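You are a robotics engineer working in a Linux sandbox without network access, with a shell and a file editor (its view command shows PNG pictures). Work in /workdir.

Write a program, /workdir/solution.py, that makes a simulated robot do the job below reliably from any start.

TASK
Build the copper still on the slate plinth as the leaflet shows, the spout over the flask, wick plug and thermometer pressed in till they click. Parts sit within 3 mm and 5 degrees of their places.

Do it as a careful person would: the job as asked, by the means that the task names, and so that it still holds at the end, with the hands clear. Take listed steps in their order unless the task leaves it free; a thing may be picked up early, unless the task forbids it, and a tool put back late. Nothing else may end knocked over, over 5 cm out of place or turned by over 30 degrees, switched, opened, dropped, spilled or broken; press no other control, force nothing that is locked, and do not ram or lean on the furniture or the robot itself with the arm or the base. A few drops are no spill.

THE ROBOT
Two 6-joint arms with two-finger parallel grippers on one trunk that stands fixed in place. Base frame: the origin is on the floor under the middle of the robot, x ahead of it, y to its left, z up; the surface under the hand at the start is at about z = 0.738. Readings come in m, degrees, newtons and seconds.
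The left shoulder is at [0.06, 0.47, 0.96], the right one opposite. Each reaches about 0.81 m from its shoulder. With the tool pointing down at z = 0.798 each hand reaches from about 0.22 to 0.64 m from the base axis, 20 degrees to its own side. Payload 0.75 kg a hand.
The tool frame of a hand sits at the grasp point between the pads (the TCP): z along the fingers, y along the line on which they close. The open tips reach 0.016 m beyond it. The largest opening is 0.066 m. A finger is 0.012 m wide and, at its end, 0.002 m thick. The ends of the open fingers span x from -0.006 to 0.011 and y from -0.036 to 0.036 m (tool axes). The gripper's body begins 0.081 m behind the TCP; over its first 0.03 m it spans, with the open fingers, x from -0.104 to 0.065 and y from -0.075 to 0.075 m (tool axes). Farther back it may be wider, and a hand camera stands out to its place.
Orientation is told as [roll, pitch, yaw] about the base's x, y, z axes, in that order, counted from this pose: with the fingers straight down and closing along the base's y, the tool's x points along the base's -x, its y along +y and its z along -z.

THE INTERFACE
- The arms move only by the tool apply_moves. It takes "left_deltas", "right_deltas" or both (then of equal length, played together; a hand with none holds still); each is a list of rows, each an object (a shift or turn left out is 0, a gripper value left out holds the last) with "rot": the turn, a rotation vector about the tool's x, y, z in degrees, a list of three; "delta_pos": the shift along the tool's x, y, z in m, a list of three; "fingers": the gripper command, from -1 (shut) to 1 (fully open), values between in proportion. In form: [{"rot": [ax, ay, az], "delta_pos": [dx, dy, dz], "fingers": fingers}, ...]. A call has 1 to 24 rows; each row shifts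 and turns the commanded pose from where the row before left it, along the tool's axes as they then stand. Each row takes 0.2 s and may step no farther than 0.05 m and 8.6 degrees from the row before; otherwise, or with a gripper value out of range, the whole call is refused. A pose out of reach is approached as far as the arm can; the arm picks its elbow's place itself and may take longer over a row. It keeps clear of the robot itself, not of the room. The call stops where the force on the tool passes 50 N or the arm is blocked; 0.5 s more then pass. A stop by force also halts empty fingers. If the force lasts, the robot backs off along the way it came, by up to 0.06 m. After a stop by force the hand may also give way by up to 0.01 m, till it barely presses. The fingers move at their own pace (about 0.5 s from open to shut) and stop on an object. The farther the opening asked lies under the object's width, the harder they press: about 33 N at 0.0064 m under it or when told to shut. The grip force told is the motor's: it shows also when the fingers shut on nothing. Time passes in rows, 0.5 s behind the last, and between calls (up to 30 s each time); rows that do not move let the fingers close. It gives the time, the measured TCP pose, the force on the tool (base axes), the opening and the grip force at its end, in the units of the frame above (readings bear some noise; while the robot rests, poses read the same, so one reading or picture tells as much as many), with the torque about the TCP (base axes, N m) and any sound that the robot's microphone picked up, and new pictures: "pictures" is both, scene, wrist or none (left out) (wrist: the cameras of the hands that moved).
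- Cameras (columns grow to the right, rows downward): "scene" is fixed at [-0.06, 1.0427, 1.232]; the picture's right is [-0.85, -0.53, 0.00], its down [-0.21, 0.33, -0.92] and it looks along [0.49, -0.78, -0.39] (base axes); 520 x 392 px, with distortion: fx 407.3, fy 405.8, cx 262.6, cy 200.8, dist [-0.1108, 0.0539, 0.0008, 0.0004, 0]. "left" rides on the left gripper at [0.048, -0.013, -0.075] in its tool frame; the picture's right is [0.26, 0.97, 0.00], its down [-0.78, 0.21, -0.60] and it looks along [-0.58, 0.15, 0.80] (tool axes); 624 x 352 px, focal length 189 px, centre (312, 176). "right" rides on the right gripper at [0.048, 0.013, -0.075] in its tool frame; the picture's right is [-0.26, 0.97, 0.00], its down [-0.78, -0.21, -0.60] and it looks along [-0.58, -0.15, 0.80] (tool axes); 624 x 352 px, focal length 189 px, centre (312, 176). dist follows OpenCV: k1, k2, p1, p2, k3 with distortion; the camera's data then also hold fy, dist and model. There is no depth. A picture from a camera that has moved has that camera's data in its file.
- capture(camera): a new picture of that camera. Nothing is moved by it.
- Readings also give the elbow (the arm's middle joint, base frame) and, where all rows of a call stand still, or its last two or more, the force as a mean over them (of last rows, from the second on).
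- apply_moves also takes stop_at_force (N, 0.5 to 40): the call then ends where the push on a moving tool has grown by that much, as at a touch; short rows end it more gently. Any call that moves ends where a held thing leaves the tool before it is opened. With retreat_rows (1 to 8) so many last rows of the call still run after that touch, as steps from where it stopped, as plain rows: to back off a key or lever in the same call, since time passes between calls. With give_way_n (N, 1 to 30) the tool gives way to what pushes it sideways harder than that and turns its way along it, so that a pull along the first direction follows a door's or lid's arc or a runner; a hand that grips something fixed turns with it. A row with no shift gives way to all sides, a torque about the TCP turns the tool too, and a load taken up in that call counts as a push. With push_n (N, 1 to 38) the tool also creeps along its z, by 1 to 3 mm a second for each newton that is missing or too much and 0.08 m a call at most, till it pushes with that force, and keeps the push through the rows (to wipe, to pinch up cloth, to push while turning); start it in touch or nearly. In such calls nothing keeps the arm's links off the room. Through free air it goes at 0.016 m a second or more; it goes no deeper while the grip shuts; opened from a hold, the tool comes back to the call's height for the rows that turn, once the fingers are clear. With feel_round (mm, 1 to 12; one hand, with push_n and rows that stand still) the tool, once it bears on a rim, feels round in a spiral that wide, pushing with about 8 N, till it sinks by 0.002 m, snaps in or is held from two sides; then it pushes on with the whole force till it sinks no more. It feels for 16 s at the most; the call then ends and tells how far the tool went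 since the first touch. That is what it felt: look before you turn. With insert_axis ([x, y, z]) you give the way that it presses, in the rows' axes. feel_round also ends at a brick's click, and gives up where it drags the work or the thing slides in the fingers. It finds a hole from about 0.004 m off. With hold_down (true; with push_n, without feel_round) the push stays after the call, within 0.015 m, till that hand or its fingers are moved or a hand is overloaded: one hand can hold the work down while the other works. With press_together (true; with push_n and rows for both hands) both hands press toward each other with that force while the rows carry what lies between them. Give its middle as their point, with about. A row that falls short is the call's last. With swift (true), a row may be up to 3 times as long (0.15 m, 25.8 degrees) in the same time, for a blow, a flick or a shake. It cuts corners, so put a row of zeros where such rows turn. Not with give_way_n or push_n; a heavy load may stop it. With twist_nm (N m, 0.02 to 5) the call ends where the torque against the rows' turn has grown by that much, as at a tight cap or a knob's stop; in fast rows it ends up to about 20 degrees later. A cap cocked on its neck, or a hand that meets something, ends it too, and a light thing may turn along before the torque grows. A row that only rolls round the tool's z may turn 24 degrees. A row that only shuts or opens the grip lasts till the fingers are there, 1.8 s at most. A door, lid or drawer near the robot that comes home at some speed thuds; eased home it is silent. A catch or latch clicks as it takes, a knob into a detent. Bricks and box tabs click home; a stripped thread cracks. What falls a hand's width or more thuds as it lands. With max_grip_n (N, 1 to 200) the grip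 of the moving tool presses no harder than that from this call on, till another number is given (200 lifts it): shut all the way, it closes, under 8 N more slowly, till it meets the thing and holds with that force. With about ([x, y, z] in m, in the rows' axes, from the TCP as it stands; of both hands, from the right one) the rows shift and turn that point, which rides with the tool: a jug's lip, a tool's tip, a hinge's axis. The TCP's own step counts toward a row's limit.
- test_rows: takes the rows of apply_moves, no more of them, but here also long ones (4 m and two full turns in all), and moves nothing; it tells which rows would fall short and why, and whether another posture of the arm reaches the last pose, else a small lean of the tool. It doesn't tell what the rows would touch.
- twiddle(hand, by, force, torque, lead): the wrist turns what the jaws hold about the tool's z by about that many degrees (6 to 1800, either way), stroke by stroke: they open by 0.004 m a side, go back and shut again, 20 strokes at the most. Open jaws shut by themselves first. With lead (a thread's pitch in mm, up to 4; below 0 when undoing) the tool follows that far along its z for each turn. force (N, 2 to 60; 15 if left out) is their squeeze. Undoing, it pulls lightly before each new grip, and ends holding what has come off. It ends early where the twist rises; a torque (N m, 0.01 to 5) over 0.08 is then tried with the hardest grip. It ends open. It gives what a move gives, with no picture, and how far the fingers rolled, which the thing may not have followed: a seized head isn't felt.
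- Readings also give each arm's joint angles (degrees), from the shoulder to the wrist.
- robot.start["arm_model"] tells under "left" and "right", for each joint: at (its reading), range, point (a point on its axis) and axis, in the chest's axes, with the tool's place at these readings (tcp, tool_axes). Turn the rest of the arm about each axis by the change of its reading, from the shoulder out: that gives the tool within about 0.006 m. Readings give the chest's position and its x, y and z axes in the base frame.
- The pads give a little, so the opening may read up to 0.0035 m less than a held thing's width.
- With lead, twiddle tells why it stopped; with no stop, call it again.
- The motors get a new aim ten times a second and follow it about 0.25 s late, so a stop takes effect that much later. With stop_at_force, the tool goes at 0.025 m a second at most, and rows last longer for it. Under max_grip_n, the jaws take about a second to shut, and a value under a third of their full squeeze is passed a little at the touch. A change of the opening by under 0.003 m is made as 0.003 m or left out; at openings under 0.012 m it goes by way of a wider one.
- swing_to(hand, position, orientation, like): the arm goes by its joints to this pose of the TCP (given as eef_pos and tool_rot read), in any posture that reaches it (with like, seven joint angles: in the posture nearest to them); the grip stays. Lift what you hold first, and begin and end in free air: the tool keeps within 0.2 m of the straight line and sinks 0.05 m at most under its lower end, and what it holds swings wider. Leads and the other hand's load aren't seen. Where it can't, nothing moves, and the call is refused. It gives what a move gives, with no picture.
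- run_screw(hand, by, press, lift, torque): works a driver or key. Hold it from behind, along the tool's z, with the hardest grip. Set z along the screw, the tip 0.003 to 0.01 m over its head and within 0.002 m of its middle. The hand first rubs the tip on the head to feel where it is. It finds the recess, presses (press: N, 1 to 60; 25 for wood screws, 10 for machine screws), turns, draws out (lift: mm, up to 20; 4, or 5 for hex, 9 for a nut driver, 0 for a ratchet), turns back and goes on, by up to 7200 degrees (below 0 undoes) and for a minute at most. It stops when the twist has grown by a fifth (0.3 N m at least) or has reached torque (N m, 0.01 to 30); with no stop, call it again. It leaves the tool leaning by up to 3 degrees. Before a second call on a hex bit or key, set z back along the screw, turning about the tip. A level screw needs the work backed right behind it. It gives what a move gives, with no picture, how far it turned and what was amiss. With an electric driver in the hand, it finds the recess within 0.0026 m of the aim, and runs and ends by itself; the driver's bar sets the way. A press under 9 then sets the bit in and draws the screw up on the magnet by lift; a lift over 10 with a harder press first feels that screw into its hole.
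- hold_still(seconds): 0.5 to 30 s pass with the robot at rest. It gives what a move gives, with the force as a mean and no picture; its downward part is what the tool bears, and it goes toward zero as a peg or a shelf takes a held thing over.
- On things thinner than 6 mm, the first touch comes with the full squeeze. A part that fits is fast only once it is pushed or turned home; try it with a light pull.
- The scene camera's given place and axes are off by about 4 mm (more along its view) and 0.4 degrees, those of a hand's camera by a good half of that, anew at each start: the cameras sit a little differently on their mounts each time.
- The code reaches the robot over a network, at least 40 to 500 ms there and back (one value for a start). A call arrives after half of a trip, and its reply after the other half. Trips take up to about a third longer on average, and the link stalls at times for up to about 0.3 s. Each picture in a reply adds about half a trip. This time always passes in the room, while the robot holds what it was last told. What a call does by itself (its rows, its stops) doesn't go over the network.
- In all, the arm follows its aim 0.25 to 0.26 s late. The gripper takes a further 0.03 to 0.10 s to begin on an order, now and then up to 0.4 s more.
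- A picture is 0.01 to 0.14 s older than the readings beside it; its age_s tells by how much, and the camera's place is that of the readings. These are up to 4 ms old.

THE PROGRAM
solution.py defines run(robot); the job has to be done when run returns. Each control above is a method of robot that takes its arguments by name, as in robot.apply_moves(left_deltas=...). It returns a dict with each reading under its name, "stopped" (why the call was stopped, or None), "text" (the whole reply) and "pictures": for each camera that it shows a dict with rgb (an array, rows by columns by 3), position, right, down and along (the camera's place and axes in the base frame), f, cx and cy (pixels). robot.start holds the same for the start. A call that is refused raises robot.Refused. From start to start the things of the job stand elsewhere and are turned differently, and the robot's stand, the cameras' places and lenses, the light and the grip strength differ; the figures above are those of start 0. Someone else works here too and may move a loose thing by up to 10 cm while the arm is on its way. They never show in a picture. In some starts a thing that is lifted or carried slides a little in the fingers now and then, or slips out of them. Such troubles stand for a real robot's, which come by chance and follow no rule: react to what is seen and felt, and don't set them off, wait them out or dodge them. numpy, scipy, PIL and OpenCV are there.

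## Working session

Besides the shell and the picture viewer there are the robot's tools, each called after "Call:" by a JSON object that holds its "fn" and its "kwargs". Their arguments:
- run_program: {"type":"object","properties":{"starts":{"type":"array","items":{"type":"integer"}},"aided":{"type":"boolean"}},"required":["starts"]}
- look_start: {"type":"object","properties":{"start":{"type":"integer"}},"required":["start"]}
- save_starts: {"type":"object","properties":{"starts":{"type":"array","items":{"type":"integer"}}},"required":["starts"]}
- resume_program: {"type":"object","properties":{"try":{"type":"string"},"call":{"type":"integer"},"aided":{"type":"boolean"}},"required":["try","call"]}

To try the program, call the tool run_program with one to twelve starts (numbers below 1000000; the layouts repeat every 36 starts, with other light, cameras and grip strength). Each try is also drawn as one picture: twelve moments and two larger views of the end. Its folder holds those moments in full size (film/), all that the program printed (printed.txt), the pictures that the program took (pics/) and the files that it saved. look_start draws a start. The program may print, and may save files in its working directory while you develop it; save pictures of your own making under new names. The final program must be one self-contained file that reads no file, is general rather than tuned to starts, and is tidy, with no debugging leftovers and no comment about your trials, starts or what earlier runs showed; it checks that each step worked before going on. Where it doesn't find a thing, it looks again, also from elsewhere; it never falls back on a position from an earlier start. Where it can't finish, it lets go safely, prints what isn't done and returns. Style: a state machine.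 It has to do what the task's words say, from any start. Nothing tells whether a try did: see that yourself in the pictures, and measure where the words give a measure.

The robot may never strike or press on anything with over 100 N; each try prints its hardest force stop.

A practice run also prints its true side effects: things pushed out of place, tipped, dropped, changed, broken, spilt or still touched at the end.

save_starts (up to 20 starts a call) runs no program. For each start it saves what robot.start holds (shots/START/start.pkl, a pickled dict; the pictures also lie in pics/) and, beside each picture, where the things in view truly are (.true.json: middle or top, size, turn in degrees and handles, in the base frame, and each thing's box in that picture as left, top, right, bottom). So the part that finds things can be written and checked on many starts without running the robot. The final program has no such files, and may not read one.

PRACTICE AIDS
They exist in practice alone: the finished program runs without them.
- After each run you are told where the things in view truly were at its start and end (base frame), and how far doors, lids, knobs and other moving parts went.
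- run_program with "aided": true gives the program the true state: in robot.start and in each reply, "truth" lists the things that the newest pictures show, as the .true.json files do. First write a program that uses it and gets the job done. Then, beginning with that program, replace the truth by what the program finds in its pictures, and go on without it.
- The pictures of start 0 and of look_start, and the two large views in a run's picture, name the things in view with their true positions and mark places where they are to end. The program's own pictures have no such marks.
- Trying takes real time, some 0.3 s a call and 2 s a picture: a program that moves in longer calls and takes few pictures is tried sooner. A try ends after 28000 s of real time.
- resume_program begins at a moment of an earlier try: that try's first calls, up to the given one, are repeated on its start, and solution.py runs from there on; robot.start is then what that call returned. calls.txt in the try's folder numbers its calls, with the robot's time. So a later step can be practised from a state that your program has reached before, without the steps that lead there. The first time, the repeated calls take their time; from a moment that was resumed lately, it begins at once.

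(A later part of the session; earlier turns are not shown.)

```bash
cd /workdir && ls src && wc -l src/* && diff -r old/src_ctx19b src | head -150
```

```text
a_geom.py
b_solids.py
c_parts.py
d_view.py
e_fit.py
f_arm.py
g_world.py
h_plan.py
i_find.py
j_job.py
   105 src/a_geom.py
   197 src/b_solids.py
   131 src/c_parts.py
   161 src/d_view.py
    83 src/e_fit.py
   358 src/f_arm.py
   300 src/g_world.py
   434 src/h_plan.py
   335 src/i_find.py
   676 src/j_job.py
  2780 total
diff -r old/src_ctx19b/c_parts.py src/c_parts.py
90a91,94
>     @property
>     def gripped_at(self):
>         return apply(self.handle, self.band * MM * UP)
> 
diff -r old/src_ctx19b/h_plan.py src/h_plan.py
162a163
>     skew: float = 0.0               # by how much the fingers stand off square as they shut
172c173
<     return top + (step.reach + 22.5) * MM - apply(step.handle, step.band * MM * UP) @ T[2, :3]
---
>     return top + (step.reach + 22.5) * MM - step.gripped_at @ T[2, :3]
248c249
< def options(world, step, T, rise, others):
---
> def options(world, step, T, rise, others, skew=0.0):
250a252
>     T = nudged(T, np.r_[0, 0, 0, math.radians(skew) * UP], apply(T, step.gripped_at))
267,268c269,270
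<     def rated(T, rise, others):
<         return [options(world, kind, T, rise(kind, T), others) for kind in kinds]
---
>     def rated(T, rise, others, skew=0.0):
>         return [options(world, kind, T, rise(kind, T), others, skew) for kind in kinds]
278c280,283
<     picks = rated(thing.T, pick_rise, now)
---
>     for skew in (0, 12, -12, 24, -24, 36, -36):
>         picks = rated(thing.T, pick_rise, now, skew)
>         if np.isfinite(by_grip(picks)).any():
>             break
280,281c285,286
<     legs = [] if aside else [replace(best(picks, seats), onto=world.things[step.base])]
<     stops = [(rest, onto, rated(rest, pick_rise, now)) for rest, onto in rests(world, step)] if aside or legs[0].cost > 6 else []
---
>     legs = [] if aside or skew else [replace(best(picks, seats), onto=world.things[step.base])]
>     stops = [] if legs and legs[0].cost < 6 else [(rest, onto, rated(rest, pick_rise, now)) for rest, onto in rests(world, step)]
295,296c300
<     leg.grip = inv(thing.T) @ levelled(step, thing.T, leg.arm) @ leg.grip
<     return leg
---
>     return replace(leg, grip=inv(thing.T) @ forward(leg.arm.shoulder, leg.pick), skew=skew)
diff -r old/src_ctx19b/j_job.py src/j_job.py
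332a333,334
>         if self.leg.skew:
>             self.see_part(arm, scatter(8, 0.5, 0.5, 12))
334c336
<         if not step.endwise:
---
>         if not (step.endwise or self.leg.skew):
```

View /workdir/v/o.png

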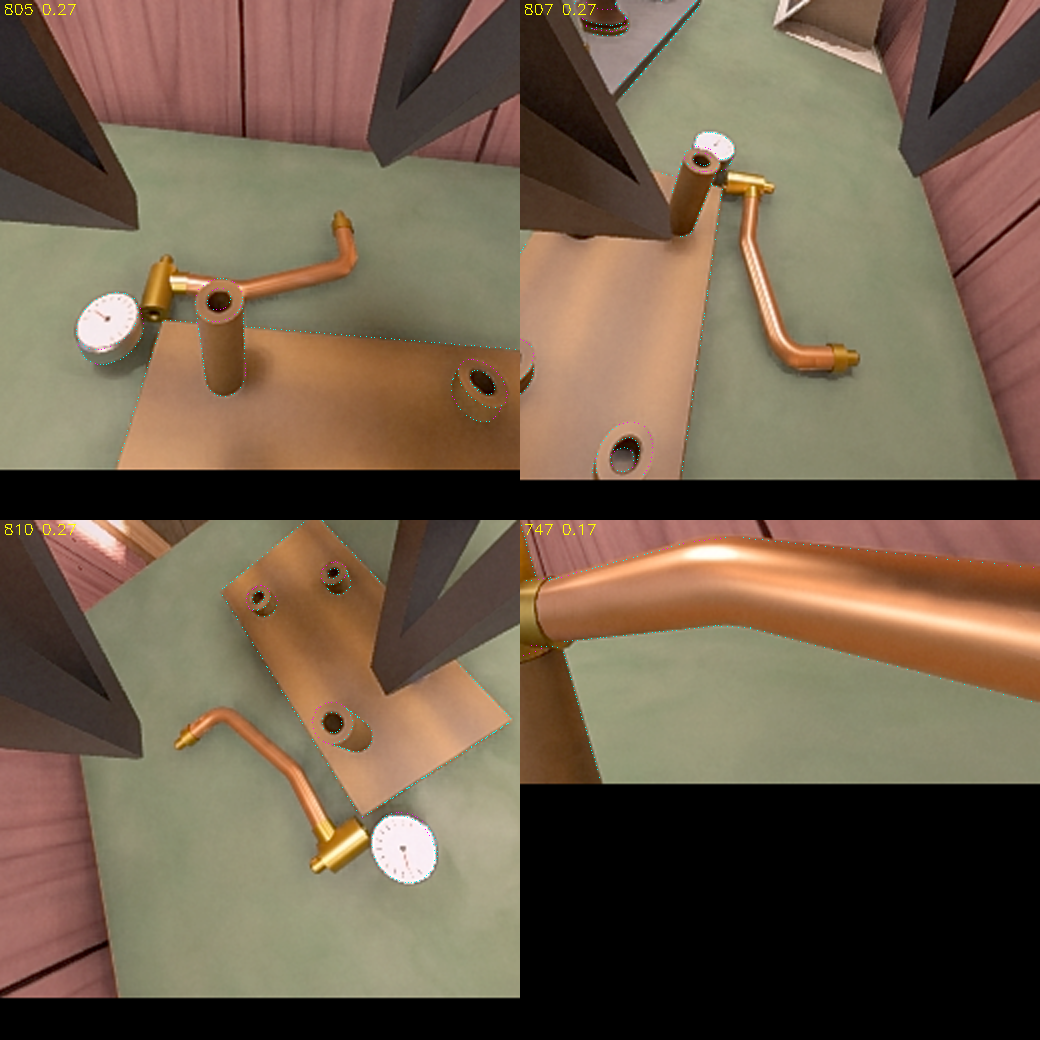

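```bash
cd /workdir && cat src/h_plan.py
```

```text
# ---------------------------------------------------------------- keeping clear

PLATFORM = np.array([(-1.0, -1.0, 0.0), (0.175, 1.0, 0.84)])
SHOULDER_RADIUS = 0.095
FAR = 0.03
PUSHING_OPENING = 0.011
DRAG_RADIUS = 0.088     # the mean distance of the plinth's friction from its middle


class Space:
    """What one arm, with its fingers so far open, has to keep clear of."""

    def __init__(self, world, arm, opening, bodies, load=None, partner_at=()):
        self.arm, self.bodies, self.floor, self.ground = arm, bodies, world.floor, world.ground
        self.points = np.vstack(both_fingers(FINGER_POINTS, opening))
        if load:
            points = load.shape.points
            self.points = np.vstack([self.points, apply(inv(arm.T) @ load.T, points[::1 + len(points) // 90])])
        partner, self.partner = world.other(arm), np.zeros((0, 4))
        fingers = np.vstack(both_fingers(np.array([(3, 4, 4), (0, 10, -22), (0, 15, -55)]) * MM, partner.opening))
        for q in partner_at:
            self.partner = np.vstack([self.partner, np.column_stack(partner.body_balls(q)),
                                      np.c_[apply(forward(partner.shoulder, q), fingers), [0.016, 0.022, 0.03] * 2]])

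    def gaps(self, q):
        """For each row of joint angles the distance to each obstacle, up to FAR."""
        T = forward(self.arm.shoulder, q)
        middles, radii = self.arm.body_balls(q)
        points = np.concatenate([self.points @ np.swapaxes(T[:, :3, :3], 1, 2) + T[:, None, :3, 3], middles], 1)
        radii = np.r_[np.zeros(len(self.points)), radii + 4 * MM] * np.ones((len(q), 1))
        as_read = points + (forward(SHOULDER[self.arm.hand], q - self.arm.bias) - T)[:, None, :3, 3]    # where the robot takes them to be
        columns = [points[..., 2] - self.floor - radii, box_distance(points, *PLATFORM) - radii,
                   box_distance(as_read, *PLATFORM) - radii - 6 * MM,
                   (np.linalg.norm(points - self.arm.shoulder, axis=2) - radii)[:, :-4] - SHOULDER_RADIUS]
        spots, radii = points.reshape(-1, 3), radii.ravel()
        if self.ground:
            columns.append(self.ground.distance(spots) - radii)
        if len(self.partner):
            columns.append((cdist(spots, self.partner[:, :3]) - self.partner[:, 3]).min(1) - radii - 0.012)
        spans = cdist(spots, np.reshape([body.middle for body in self.bodies], (-1, 3))) - radii[:, None]
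        for body, span in zip(self.bodies, spans.T):
            gap = np.full(len(spots), FAR)
            k = np.flatnonzero(span < body.shape.radius + FAR)
            gap[k] = body.shape.distance(apply(inv(body.T), spots[k]), radii[k] + FAR) - radii[k]
            columns.append(gap)
        return np.minimum(np.stack([c.reshape(len(q), -1).min(1) for c in columns], 1), FAR)

    def route(self, goal, care=1.0):
        """Joint angles to pass, in straight joint moves, from where the arm stands to the goal, if there is a way.

        The clearance that is kept goes with care."""
        arm, ends = self.arm, np.array([self.arm.angles, goal])
        poses, end_gaps = forward(arm.shoulder, ends), self.gaps(ends)
        nodes = list(ends)
        for q, T in zip(ends, poses):
            back = unit((arm.shoulder - T[:3, 3]) * [1, 1, 0])
            moves = [(4, 0), (8, 0), (13, 0), (19, 0), (26, 0), (5, 5), (10, 5), (17, 8), (25, 10), (3, 12), (12, 16)]
            nodes += list(arm.solve_near(np.array([shifted(T, (a * UP + b * back) / 100) for a, b in moves]), q))
            for wrist in (ends[0, 3:], ends[1, 3:], (0, 45, ends[0, 5]), (0, 45, ends[1, 5])):
                nodes += [np.r_[q[0], -25, 105, wrist], np.r_[q[0], -20, 70, wrist]]
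        nodes = np.array([q for q in nodes if np.isfinite(q).all()])

        def clear(qs):
            T = forward(arm.shoulder, qs)
            away = cdist(T[:, :3, 3], poses[:, :3, 3]) + 0.001 * np.abs(qs[:, None, 3:] - ends[:, 3:]).max(2)
            need = np.minimum((np.minimum(0.7 * end_gaps, end_gaps - MM) + 0.15 * care * away[..., None]).min(1), 0.022 * care)
            return (self.gaps(qs) >= need).all(1)

        nodes = nodes[np.r_[True, True, clear(nodes[2:])]]
        spans = np.abs(nodes[:, None] - nodes) * [1.0, 1.0, 0.7, 0.35, 0.35, 0.25]
        costs, tested = np.linalg.norm(spans, axis=2) + 8.0, set()
        costs += 60.0 * (nodes[:, None, 4] * nodes[:, 4] < 0) * (1 + 2 * (np.minimum(
            *np.meshgrid(*[forward(arm.shoulder, nodes)[:, 2, 3]] * 2)) < self.floor + 0.25))
        while True:
            lengths, before = dijkstra(costs, indices=1, return_predecessors=True)
            if not np.isfinite(lengths[0]):
                return None
            path = [0]
            while path[-1] != 1:
                path.append(before[path[-1]])
            for i, j in zip(path, path[1:]):
                if (i, j) not in tested:
                    tested.add((i, j))
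                    if not clear(np.linspace(nodes[i], nodes[j], 4 + int(spans[i, j].sum() / 1.5))[1:-1]).all():
                        costs[i, j] = costs[j, i] = np.inf
                        break
            else:
                return nodes[path[1:]]


def strain(arm, q):
    """The cost of joint angles near their limits, a stretched elbow, a straight wrist or a shunned posture."""
    shunned = sum(4 * np.exp(-np.sum((q - bad) ** 2, -1) / 20 ** 2) for bad in arm.shunned)
    q = q - arm.bias
    room = np.minimum(q - Q_LOW, Q_HIGH - q) / [15, 12, 22, 25, 12, 20]
    room = np.concatenate([room, (np.abs(q[..., 4:5]) - 7) / 25], -1)
    return np.where((room > 0).all(-1), (2.5 * np.maximum(1 - room, 0) ** 2).sum(-1) + shunned, np.inf)


# ---------------------------------------------------------------- choosing grips and ways

PITCHES = np.array([-148, -136, -126, -115, -100, -88, -76, -66, -56, -45, -30, -15, 0,
                    12, 24, 36, 46, 55, 63, 70, 77, 84, 92, 100, 115, 130, 142, 155])
TURNS = np.r_[0:360:15, 7, 22, 158, 173, 187, 202, 338, 353]


def grips(step):
    """Tool poses in the part's frame, by pitch about the line of the pads and turn about the part's axis."""
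    pitched = rot(0, np.array([90, -90])) if step.endwise else rot(1, 180 - np.unique(PITCHES.clip(*step.pitch)))
    R = rot(2, TURNS)[None] @ pitched[:, None]
    G = np.zeros(R.shape[:2] + (4, 4))
    G[..., :3, :3], G[..., 3, 3] = R, 1.0
    G[..., :3, 3] = (step.band * UP - R @ pad_point(step) / MM) * MM
    return step.handle @ G


def pad_point(step):
    """Where the part's axis passes between the pads, in the tool frame."""
    return np.array([3.6 - 0.07 * step.reach, 0, 16 - step.reach]) * MM


def open_for(step):
    return min(WIDEST, (step.width + step.play) * MM)


def levelled(step, T, arm):
    """The same pose of a round part, told with its y axis level and, if it stands, across the arm."""
    if step.keyed:
        return T
    level = np.cross(UP, T[:3, 2] if abs(T[2, 2]) < 0.97 else T[:3, 3] - arm.shoulder)
    return T @ pose(rotation=rot(2, heading(T[:3, :3].T @ level) - 90))


def rate(space, tools, rise):
    """Cost and joint angles (for both ways of the wrist) of tool poses that are reached from above."""
    arm = space.arm
    qs = [arm.solve(tools + np.outer([0, 0, s * rise, 0], [0, 0, 0, 1])) for s in (0, 0.35, 1)]
    lean = np.degrees(np.arccos(np.clip(-tools[..., 2, 2], -1, 1)))
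    cost = strain(arm, qs[0]) + 0.5 * strain(arm, qs[2]) + (lean[..., None] / 55) ** 2
    cost[~(np.ptp(qs, axis=0).max(-1) < 40)] = np.inf
    for q, least in zip(qs, (1.0 * MM, 1.0 * MM, 6 * MM)):
        k = np.isfinite(cost)
        if k.any():
            gaps = space.gaps(q[k])
            crowding = (1.2 * np.maximum(1 - gaps / 0.016, 0) ** 3).sum(1)
            cost[k] += np.where(gaps.min(1) > least, crowding, np.inf)
    return cost, qs[0]


@dataclass
class Leg:
    """One move of a part by one arm."""
    step: Step
    arm: Arm
    cost: float = np.inf
    grip: np.ndarray = None         # the tool's pose in the part's frame
    pick: np.ndarray = None         # joint angles at the pick
    place: np.ndarray = None        # and at the goal
    onto: Thing = None              # what the part is put on
    goal: np.ndarray = None         # its pose on that, unless it goes to its seat
    skew: float = 0.0               # by how much the fingers stand off square as they shut

    @property
    def final(self):
        return self.goal is None


def pick_rise(step, T=np.eye(4)):
    """From how high the fingers come down on the part at that pose."""
    top = (SHAPES[step.name].points @ T[2, :3]).max()
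    return top + (step.reach + 22.5) * MM - step.gripped_at @ T[2, :3]


def seat_rise(step, T):
    return max((step.depth + step.over + 26) * MM, pick_rise(step, T))


def pair(step, arm, picks, places):
    """The best pick and place that share a grip."""
    (c0, q0), (c1, q1) = picks, places
    best = Leg(step, arm)
    risks = step.risk + 3.0 * (step.name == "pipe") * np.cos(np.radians(TURNS)) ** 2     # it can swing between the pads
    for p in range(len(c0)):
        a, b = np.argwhere(np.isfinite(c0[p])), np.argwhere(np.isfinite(c1[p]))
        if len(a) and len(b):
            qa, qb = q0[p][tuple(a.T)], q1[p][tuple(b.T)]
            cost = c0[p][tuple(a.T)][:, None] + 1.3 * c1[p][tuple(b.T)] + 1.5 * (a[:, 1:] != b[:, 1]) + risks[a[:, :1]]
            cost += cdist(qa[:, 3:], qb[:, 3:], "cityblock") / 250 + np.abs(qa[:, 3:] - REST[3:]).sum(1)[:, None] / 400
            if step.keyed:
                cost[a[:, :1] != b[:, 0]] = np.inf
            i, j = np.unravel_index(np.argmin(cost), cost.shape)
            if cost[i, j] < best.cost:
                best = Leg(step, arm, cost[i, j], grips(step)[p, a[i, 0]], qa[i], qb[j])
    return best


def room(world, points, *without):
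    """How far the table is free round each point, but for some things."""
    taken = np.vstack([apply(b.T, b.shape.points[::3]) for b in world.bodies(*without)])
    return np.minimum(cKDTree(taken[:, :2]).query(points[:, :2])[0], world.ground.room_at(points))


def free_spots(world, step, count=7):
    """Places on the table, within reach of both arms, where the part can be put down."""
    thing = world.things[step.name]
    spots = np.stack(np.meshgrid(np.arange(0.23, 0.62, 0.015), np.arange(-0.33, 0.34, 0.015), [world.floor]), -1).reshape(-1, 3)
    free = room(world, spots, thing) - thing.shape.high[1]
    reach = np.max([np.linalg.norm((spots - arm.shoulder)[:, :2], axis=1) for arm in world.arms], axis=0)
    merit = np.where(free > 0.018, np.minimum(free, max(0.05, thing.shape.radius)) - 0.3 * reach, -np.inf)
    chosen = []
    while len(chosen) < count and np.isfinite(merit.max()):
        chosen.append(spots[np.argmax(merit)])
        merit[np.linalg.norm(spots - chosen[-1], axis=1) < 0.055] = -np.inf
    return chosen


def rests(world, step):
    """Poses in which the part stays put on its way, each with what it then rests on."""
    thing, holder, ways = world.things[step.name], world.things["holder"], [np.eye(4)] * (step.name != "pipe")
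    if step.name == "pipe" or step.clicks or not upright(thing.T):
        ways += [way for way in resting_poses(step.name) if -0.55 < way[2, 2] < 0.1]
    turns = [pose(rotation=R) for R in rot(2, np.arange(0, 360, 30))]
    ways = [each @ way for way in ways for each in (turns[::2] if step.keyed or not upright(way) else turns[:1])]
    places = [(holder.T @ PIPE_IN_HOLDER @ each, holder) for each in turns[2:-1] if step.name == "pipe" and holder.known]
    for T, onto in places + [(shifted(way, spot), world.table) for way, spot in product(ways, free_spots(world, step))]:
        if upright(T) and not step.keyed or room(world, apply(T, thing.shape.points[::5]), thing, onto).min() > 0.018:
            yield T, onto


def seat_pose(world, step):
    """Where the part is to sit, on the parts as they stand."""
    things = world.things
    T = pose((things[step.base].T @ step.seat)[:3, 3], things["plinth"].T[:3, :3])
    if step.name == "pipe":
        span = apply(things["coil"].T, [0, 0, 0.094]) - T[:3, 3]
        T[:3, :3] = rot(2, heading(span))
        T[:3, 3] += T[:3, 0] * (np.linalg.norm(span[:2]) - PIPE_SPAN * MM) / 2
    return T


def drawn_place(world, step):
    """Where the leaflet has the part, on the plinth as it stands."""
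    below = next((other for other in STEPS if other.name == step.base), None)
    return (drawn_place(world, below) if below else world.things["plinth"].T) @ step.seat


def options(world, step, T, rise, others, skew=0.0):
    """For each arm the costs and joint angles of all grips on the part at that pose, among the other bodies."""
    bodies = others + [world.things[step.name].body.at(T)]
    T = nudged(T, np.r_[0, 0, 0, math.radians(skew) * UP], apply(T, step.gripped_at))
    return [rate(Space(world, arm, open_for(step), bodies), levelled(step, T, arm) @ grips(step), rise) for arm in world.arms]


def foreseen(world, step, done):
    """The bodies round the step's part as they will stand when some other steps are done."""
    places = {other.name: drawn_place(world, other) for other in done if not world.things[other.name].built}
    return [body.at(places.get(body.name, body.T)) for body in world.bodies(world.things[step.name])]


def plan(world, step, aside=False):
    """The next leg of a part's way to its seat: straight there, or aside to a spot where it is gripped anew."""
    thing = world.things[step.name]
    kinds = step.kinds(head_down=thing.T[2, 2] < -0.9)
    now, then = world.bodies(thing), foreseen(world, step, STEPS[:ORDER[step.name]])
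    seat = drawn_place(world, step) if aside else seat_pose(world, step)

    def rated(T, rise, others, skew=0.0):
        return [options(world, kind, T, rise(kind, T), others, skew) for kind in kinds]

    def best(picks, places):
        return min((pair(kind, arm, a, b) for kind, *both in zip(kinds, picks, places)
                    for arm, a, b in zip(world.arms, *both)), key=lambda each: each.cost)

    def by_grip(costs):
        return np.concatenate([kind.risk / 2 + cost.min(2 if step.keyed else (1, 2)).ravel()
                               for kind, both in zip(kinds, costs) for cost, _ in both])

    for skew in (0, 12, -12, 24, -24, 36, -36):
        picks = rated(thing.T, pick_rise, now, skew)
        if np.isfinite(by_grip(picks)).any():
            break
    seats = [[(cost + kind.seat_risk, q) for cost, q in both] for kind, both in zip(kinds, rated(seat, seat_rise, then))]
    legs = [] if aside or skew else [replace(best(picks, seats), onto=world.things[step.base])]
    stops = [] if legs and legs[0].cost < 6 else [(rest, onto, rated(rest, pick_rise, now)) for rest, onto in rests(world, step)]
    if stops:
        tolls = np.array([7.0 if step.keyed and not upright(rest) else 1.5 for rest, _, _ in stops])
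        onward = np.array([best(rated(rest, pick_rise, then) if aside else there, seats).cost for rest, _, there in stops])
        holds = np.array([by_grip(there) for _, _, there in stops])
        hops = np.array([(hold + holds).min(1) for hold in holds]) + tolls + 3
        for _ in range(2):
            onward = np.minimum(onward, (hops + onward).min(1))
        for (rest, onto, there), further in zip(stops, tolls + onward):
            leg = best(picks, there)
            legs.append(replace(leg, cost=0.55 * leg.cost + further, onto=onto, goal=inv(onto.T) @ rest))
    leg = min(legs, key=lambda each: each.cost, default=None)
    if leg is None or not np.isfinite(leg.cost):
        raise Trouble(f"no grip takes the {step.name} to its place")
    return replace(leg, grip=inv(thing.T) @ forward(leg.arm.shoulder, leg.pick), skew=skew)


def piles(world):
    """Each tall part that is built in, the latest first, with the parts that stand on it."""
    built = [world.things[step.name] for step in STEPS[ORDER["pillar"]:] if world.things[step.name].built and not step.clicks]
    return [[thing for thing in built[k:] if thing.name == "pipe" or np.linalg.norm((thing.T - built[k].T)[:2, 3]) < 0.01]
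            for k in reversed(range(len(built)))]


def in_the_way(world, step):
    """Other steps whose parts have to go aside now: they hem in a part, or the growing still will hem them in."""
    def pick_cost(each, others):
        return min(20.0, *(cost.min() for kind in each.kinds()[1:]
                           for cost, _ in options(world, kind, world.things[kind.name].T, pick_rise(kind), others)))

    part = world.things[step.name]
    cost = pick_cost(step, world.bodies(part))
    for later in STEPS[ORDER[step.name] + 1:] + [step]:
        thing = world.things[later.name]
        if not thing.known or thing.built:
            continue
        if cost > 9 and pick_cost(step, world.bodies(part, thing)) < cost - 6:
            yield later
        elif pick_cost(later, foreseen(world, later, STEPS[:ORDER[later.name]])) > 9:
            now = pick_cost(later, world.bodies(thing))
            if pick_cost(later, foreseen(world, later, [step])) > now + 1:
                yield later
            elif now > 19:
                yield from (STEPS[ORDER[pile[-1].name]] for pile in piles(world) if pick_cost(later, world.bodies(thing, *pile)) < 9)


def flat(points):
    """The x and y of points as complex numbers."""
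    return points[..., 0] + 1j * points[..., 1]


def towed(places, rings, shifts):
    """The plinth's places (middle and direction, both flat) after each ring was pulled by each shift; it trails behind."""
    middle, way, rings = places[..., 0, None, None], places[..., 1, None, None], rings[:, None]
    pin = middle + rings * way + shifts
    for _ in range(6):
        way = way * np.exp(1j * (shifts / way).imag * rings / (DRAG_RADIUS ** 2 + rings ** 2) / 6)
    return np.stack([pin - rings * way, way], -1)


def plan_tow(world, home):
    """The first of one or two legs that bring the plinth's rings into better reach, if that is worth it.

    The plinth stays near its home pose."""
    plinth, rings = world.things["plinth"], np.array([tow.seat[0, 3] for tow in TOWS])
    now, home, outline = flat(plinth.T.T[[3, 0]]), flat(home.T[[3, 0]]), flat(plinth.shape.solids[0].creases[::5])

    def hardship(places, leeway=1.0):
        reach = np.min([abs(places[..., :1] + places[..., 1:] * rings - flat(arm.shoulder)) for arm in world.arms], axis=0)
        reach[..., 0] += 0.04 * ramp(reach[..., 0] - reach[..., 1], 0.085, 0.12)    # the hand has to come round the pillar
        strayed = np.maximum(abs(places[..., 0] - home[0]) / 0.044, abs(np.angle(places[..., 1] / home[1], True)) / 26)
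        return np.where(strayed > leeway, np.inf, np.sum((np.maximum(reach - [0.62, 0.63, 0.64], 0) / 0.02) ** 2, -1))

    def room_round(places):
        points = places[..., :1] + places[..., 1:] * outline
        return room(world, np.c_[points.real.ravel(), points.imag.ravel(), np.zeros(points.size)], plinth).reshape(points.shape)

    def fits(places):
        return (room_round(places) > np.minimum(room_round(now) - 0.002, 0.012)).all(-1)

    picks = [[rate(Space(world, arm, open_for(tow), world.bodies()), plinth.T @ tow.seat @ grips(tow), pick_rise(tow))
              for arm in world.arms] for tow in TOWS]
    handy = np.array([[cost.min() < 5.5 for cost, _ in both] for both in picks])
    firsts = towed(now, rings, 0.08 * flat(disc(33)))
    which, shift = np.nonzero(handy.any(1)[:, None] & np.isfinite(hardship(firsts)) & fits(firsts) & fits((firsts + now) / 2))
    firsts, shifts = firsts[which, shift], 0.08 * flat(disc(11))
    seconds = towed(firsts, rings[handy.any(1)], shifts)
    costs = hardship(seconds) + 4 * (shifts != 0) + 0.02 * hardship(firsts)[:, None, None]
    worth = costs < hardship(now, 1.08) - (3 if plinth.moved else 10)
    worth[worth] = fits(seconds[worth])
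    costs = costs.min((1, 2), where=worth, initial=np.inf)
    for k in np.argsort(costs)[:min(np.isfinite(costs).sum(), 30)]:
        tow, (middle, way) = TOWS[which[k]], firsts[k]
        goal = pose([middle.real, middle.imag, world.floor], rot(2, np.angle(way, True)))
        for arm, pick in compress(zip(world.arms, picks[which[k]]), handy[which[k]]):
            space = Space(world, arm, open_for(tow), world.bodies(plinth))
            leg = pair(tow, arm, pick, rate(space, goal @ tow.seat @ grips(tow), pick_rise(tow)))
            if np.isfinite(leg.cost) and np.abs(leg.place - leg.pick).max() < 60:
                return replace(leg, grip=tow.seat @ leg.grip, onto=world.table, goal=inv(world.table.T) @ goal)
    return None


def plan_carry(world, step, arm, goal, rise):
    """The turn about its axis with which the held part is best put at the goal, and the joint angles there."""
    thing = arm.load
    hold, across = inv(thing.local), (inv(goal) @ levelled(step, goal, arm))[:3, 1]
    spins = [0.0] if step.keyed else np.arange(0, 360, 7.5) + heading(across) - heading(hold[:3, 1])
    spins = np.array([pose(rotation=rot(2, a)) for a in spins])
    space = Space(world, arm, open_for(step), world.bodies(thing))
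    cost, q = rate(space, goal @ spins @ hold, rise)
    cost = cost + np.abs(q - arm.angles)[..., 3:].sum(-1) / 300 + 1.2 * (q[..., 4] * arm.angles[4] < 0)
    i, j = np.unravel_index(np.argmin(np.nan_to_num(cost, nan=np.inf)), cost.shape)
    if not np.isfinite(cost[i, j]):
        raise Trouble(f"the {step.name} can't be set down as it is held")
    return spins[i], q[i, j]


def plan_push(world, step):
    """The arm and the joint angles with which the finger tips best press on a plug's head."""
    tools = seat_pose(world, step) @ grips(replace(step, band=step.head + step.depth, reach=0))
    rated = [(arm, *rate(Space(world, arm, PUSHING_OPENING, world.bodies(world.things[step.name])), tools, 0.03))
             for arm in world.arms]
    arm, cost, q = min(rated, key=lambda each: each[1].min())
    if not np.isfinite(cost.min()):
        raise Trouble(f"no hand can press on the {step.name}")
    return arm, q.reshape(-1, 6)[cost.argmin()]


def viewpoints(space, point, slant, others):
    """Joint angles and places from which an arm's camera sees a point, best first.

    It should look down by about slant, and another way than from the other places."""
    arm = space.arm
    d, high, around, roll = (a.ravel() for a in np.meshgrid(
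        [0.15, 0.18, 0.22, 0.27, 0.33, 0.4, 0.48], [10, 22, 35, 50, 65, 78], np.arange(0, 360, 18), [0, -35, 35, 90, -90, 140, 220]))
    R = rot(2, around) @ rot(1, 90 + high) @ rot(2, 90 + roll)
    cameras = np.tile(np.eye(4), (len(d), 1, 1))
    cameras[:, :3, :3], cameras[:, :3, 3] = R @ rot(0, -20), point - d[:, None] * R[:, :, 2]
    q = arm.solve(cameras @ inv(arm.camera.local))
    cost = d / 0.07 + ((high - slant) / 30) ** 2
    for eye in others:
        alike = R[:, :, 2] @ unit(point - eye)
        cost += 1.2 * (R[:, :2, 2] @ unit((point - eye)[:2])) ** 2 + 3.0 * ramp(alike, 0.8, 1.0)
    cost = cost[:, None] + strain(arm, q) + np.abs(q[..., 3:] - REST[3:]).sum(-1) / 150 + 2.0 * (q[..., 4] < 0)
    order = np.argsort(np.nan_to_num(cost, nan=np.inf).ravel())[:np.isfinite(cost).sum()]
    for start in range(0, min(len(order), 800), 80):
        batch = order[start:start + 80]
        for k in batch[space.gaps(q.reshape(-1, 6)[batch]).min(1) > 0.024]:
            yield q.reshape(-1, 6)[k], cameras[k // 2, :3, 3]
```

```bash
cd /workdir && cat src/c_parts.py && cat z2.py
```

```text
# ---------------------------------------------------------------- the kit (sizes in mm)

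BROWN, BRASS, BLACK, GREY, WHITE, TABLE = range(6)
SLAB, BURNER_RING, PILLAR_RING, FLASK_RING, PIPE_SPAN = 20.0, -85.0, 35.0, 108.0, 120.0


def at(x=0.0, y=0.0, z=0.0, rotation=None):
    return pose(np.array([x, y, z]) * MM, rotation)


def hoop(stuff, inner, outer, low, high, frame=None, **edges):
    return Lathe(stuff, [(inner, low), (outer, low), (outer, high), (inner, high), (inner, low)], frame, **edges)


SHAPES = {
    "plinth": Shape(Block(GREY, (-150, -59.7, 0.2), (150, 59.7, SLAB)),
                    *[hoop(BRASS, r, r + 3.1, SLAB + 0.3, 25.5, at(x))
                      for x, r in ((BURNER_RING, 22.7), (PILLAR_RING, 25.0), (FLASK_RING, 22.2))]),
    "holder": Shape(Block(BROWN, (-100, -50, 0), (100, 50, 6)),
                    *[hoop(BROWN, r - 5, r, 6, top, at(x, y))
                      for x, y, r, top in ((-60, 25, 10, 66), (60, 25, 10, 19.5), (-45, -28, 11, 17.3), (35, -28, 8.8, 21.7))]),
    "burner": Shape(Lathe(BRASS, [(0, 0), (21, 0), (21, 18.3), (18.2, 22.8), (9.6, 24), (9.6, 28), (6.9, 28), (5.9, 26.6),
                                  (5.9, 16), (0, 16)])),
    "flask": Shape(Lathe(GREY, [(0, 0), *curve((20.6, 0), (21.3, 7), (20.8, 15), (16.1, 29), (11.7, 43), (10.9, 52),
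                                               (12.3, 62)), (0, 62)])),
    "pillar": Shape(Lathe(BROWN, [(0, 0), (24.1, 0), (24.1, 9), (13.9, 19.6), (13.9, 62.8), (26, 70.1), (26, 82),
                                  (20.8, 82), (20.8, 74.2), (0, 74.2)])),
    "wick": Shape(Lathe(BRASS, [(0, 0), (3.8, 0), (5.4, 1.2), (5.4, 8.3), (9.55, 8.3), (9.55, 17.4), (8, 18.6), (0, 18.6)]),
                  Lathe(WHITE, [(0, 18.6), (3.1, 18.6), (3.1, 26), (0, 26)]), spacing=1.5),
    "stove": Shape(hoop(BLACK, 27.1, 30.1, 0, 11.6), hoop(BLACK, 27.2, 30, 44, 58),
                   hoop(BLACK, 27.7, 29.4, 11.6, 44, rims=False, limbs=False)),
    "boiler": Shape(Lathe(BROWN, [(0, 0), (25.5, 0), (25.5, 7.9),
                                  *curve((33.4, 7.9), (40.5, 19), (42, 32), (36, 50), (26.1, 60.1), pieces=3),
                                  (26.1, 80), (24.3, 80), (24.3, 59.6), (19.2, 59.6), (19.2, 10), (0, 10)])),
    "sieve": Shape(Lathe(BRASS, [(0, 0), (22.5, 0), (22.5, 2), (2.6, 2), (2.6, 22.4), (6.1, 22.4), (6.1, 33.2), (4.7, 34.8),
                                 (0, 34.8)]), spacing=2),
    "column": Shape(Lathe(BROWN, [(20.4, 0), (22.6, 0), (22.6, 9.8), (26, 9.8), (26, 50), (24, 50), (24, 11), (20.4, 11),
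                                   (20.4, 0)])),
    "dome": Shape(Lathe(BROWN, [(0, 0), (22.8, 0), (22.8, 9.9),
                                 *curve((26.5, 9.9), (30, 23.5), (25.3, 36), (15.1, 45), (9, 50.1), pieces=3),
                                 (9, 64), (5.7, 64), (5.7, 50), (0, 50)])),
    "cooler": Shape(Lathe(BROWN, [(0, 0), (19.3, 0), (19.3, 8.2), (29.6, 8.2), (29.6, 79), (30.6, 81), (30.6, 83),
                                   (28.3, 83), (28.3, 10.5), (0, 10.5)]),
                    rod(BRASS, 2.2, (29.6, 0, 21), (71.7, 0, 18.2)), rod(BRASS, 2.2, (71.7, 0, 18.2), (73.4, 0, 6.5))),
    "coil": Shape(hoop(BROWN, 21.8, 26, 0, 57),
                  Lathe(BRASS, [(0, 74), (8.9, 74), (8.9, 94), (5.7, 94), (5.7, 80), (0, 80)])),
    "pipe": Shape(Lathe(BRASS, [(0, 44), (2.9, 44), (3.9, 45), (3.9, 54), (8.8, 54), (8.8, 82), (4.2, 82), (4.2, 68), (0, 68)]),
                  rod(BRASS, 6.4, (8, 0, 62), (16.3, 0, 62)),
                  *[rod(BROWN, 5.7, a, b) for a, b in pairwise([(16.3, 0, 62.3), (47, 0, 65.6), (52, 0, 65.4), (110.7, 0, 48.7),
                                                                (117.1, 0, 43.9), (120, 0, 37.1), (120, 0, 18.5)])],
                  Lathe(BRASS, [(0, 0), (2.9, 0), (3.9, 1), (3.9, 10.3), (7.2, 10.3), (7.2, 18.5), (0, 18.5)], at(PIPE_SPAN))),
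    "thermometer": Shape(Lathe(GREY, [(0, 0), (2.9, 0), (2.9, 15), (16, 15), (16, 25), (15.1, 26.7), (0, 26.7)]),
                         Lathe(WHITE, [(0, 26), (14, 26), (14, 26.8), (0, 26.8)], rims=False, limbs=False), spacing=2),
}
KEYED = ("plinth", "holder", "cooler", "pipe")       # the things that are not round
SPOUT = Shape(*SHAPES["cooler"].solids[1:])
PIPE_IN_HOLDER = at(-60, 25, 12)
PIPE_TUBE = at(52, 0, 65.4, rot(1, 105.9))
PIPE_FEET = np.array([(0, 0, 44), (PIPE_SPAN, 0, 0)]) * MM


@dataclass
class Step:
    """One step of the leaflet: where a part goes and how it is held."""
    name: str
    base: str               # the part that it sits on
    seat: np.ndarray        # its pose on that part
    depth: float            # how far it goes down into its seat
    over: float             # how far it goes down past other parts before that
    width: float            # its width where it is gripped
    band: float             # the height at which it is gripped
    reach: float            # how far the finger tips go past that place
    brim: float             # the highest place at which it can be gripped
    keyed: bool = False     # its turn about the upright matters
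    head: float = 0.0       # of a plug that clicks in: the height at which it is pressed,
    bears: tuple = ()       # and gaps over its seat, with the force (N) up to which the gripping fingers press it at each
    settling: float = 0.6   # how far it moves away from the arm as it is set down and loaded
    play: float = 16.0      # by how much the open fingers are wider than it
    risk: float = 0.0       # what the planner charges for this grip
    seat_risk: float = 0.0  # and for taking it to its seat with it
    pitch: tuple = (-180, 180)      # how the fingers may slant against its axis
    endwise: bool = False   # the fingers close along its axis
    handle: np.ndarray = field(default_factory=at)      # the pose of the gripped axis in the part

    @property
    def clicks(self):
        return self.head > 0

    @property
    def gripped_at(self):
        return apply(self.handle, self.band * MM * UP)

    def kinds(self, head_down=False):
        """The step with each of its grips: the usual one, one that needs less room and some for lying parts.

        The wick is best pressed in by its stub: with the finger tips on its head, it can't slide through the pads."""
        length = SHAPES[self.name].high[2] / MM
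        kinds = [self, replace(self, band=2 * self.band - self.brim if head_down else self.brim, reach=3, play=8, risk=4.0)]
        if self.clicks:
            kinds.append(replace(self, width=length, band=length / 2, reach=5, play=12, risk=5.0, endwise=True))
        if self.name == "wick":
            kinds.append(replace(self, width=6.2, band=24.5, reach=3, play=16, seat_risk=0.0, pitch=(0, 24),
                                 bears=([-3.5, -2.5, 6.8, 8], [0, 34, 34, 9])))
        if self.name == "pipe":
            kinds.append(replace(self, width=11.4, band=12, reach=3, play=12, risk=8.0, seat_risk=10.0, handle=PIPE_TUBE))
        return kinds


STEPS = [
    Step("burner", "plinth", at(BURNER_RING, 0, SLAB), 7, 0, 42, 15, 4, 15.5),
    Step("flask", "plinth", at(FLASK_RING, 0, SLAB), 7, 0, 23, 54, 9, 57),
    Step("pillar", "plinth", at(PILLAR_RING, 0, SLAB), 7, 0, 52, 76, 12, 78),
    Step("wick", "burner", at(z=20), 8, 0, 19, 15.3, 4, 14.8, play=11, seat_risk=14.0,
         head=18.6, bears=([-0.5, 0.5, 6.6, 7.6], [0, 30, 30, 8])),
    Step("stove", "plinth", at(BURNER_RING, 0, SLAB), 7, 39, 60, 51, 12, 54),
    Step("boiler", "stove", at(z=50), 8, 0, 52, 71, 8, 76),
    Step("sieve", "boiler", at(z=60), 20, 0, 12, 29, 8, 31),
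    Step("column", "boiler", at(z=70), 10, 15, 52, 38, 14, 46),
    Step("dome", "column", at(z=40), 10, 0, 18, 58, 6, 60),
    Step("cooler", "pillar", at(z=74.2), 8, 0, 60, 66, 14, 75, keyed=True),
    Step("coil", "cooler", at(z=10.5), 72.5, 0, 18, 86, 8, 90, settling=1.0),
    Step("pipe", "dome", at(z=10), 10, 0, 18, 76.5, 5, 78, keyed=True, settling=1.1),
    Step("thermometer", "pipe", at(z=69.5), 12.5, 0, 32, 20.5, 9, 22.7, head=26.7,
         bears=([4.3, 6.3, 11.9, 12.5], [0, 12, 12, 0])),
]
ORDER = {step.name: number for number, step in enumerate(STEPS)}
# The plinth can be towed by any of its rings; here the seat is that ring's place.
TOWS = [Step("plinth", "table", at(x), 0, 0, width, 27, 2.5, 27, keyed=True)
        for x, width in ((BURNER_RING, 51), (PILLAR_RING, 56.6), (FLASK_RING, 50.6))]
from ck import *
import time
nm=sys.argv[1]
for a in sys.argv[2:]:
    J=ck(*a.split(':'),'choose'); W=J.world; th=W.things[nm]; st=ST[nm]; o=[]; t=time.time()
    for k in range(5):
        try: leg=plan(W,st)
        except Trouble as e: o.append(str(e)); break
        ln=lambda q: np.degrees(np.arccos(-forward(leg.arm.shoulder,q)[2,2]))
        o.append(f"{leg.arm.hand[0]} w{leg.step.width:.0f}r{leg.step.risk:.0f} c{leg.cost:.0f} {ln(leg.pick):.0f}>{ln(leg.place):.0f} {'SEAT' if leg.final else leg.onto.name+' '+('up' if upright(leg.goal) else 'lie')} |")
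        if leg.final: break
        W.put(th,leg.onto.T@leg.goal,scatter(1,1))
    print(a[9:12],*o,f'{time.time()-t:.0f}s',flush=True)
```

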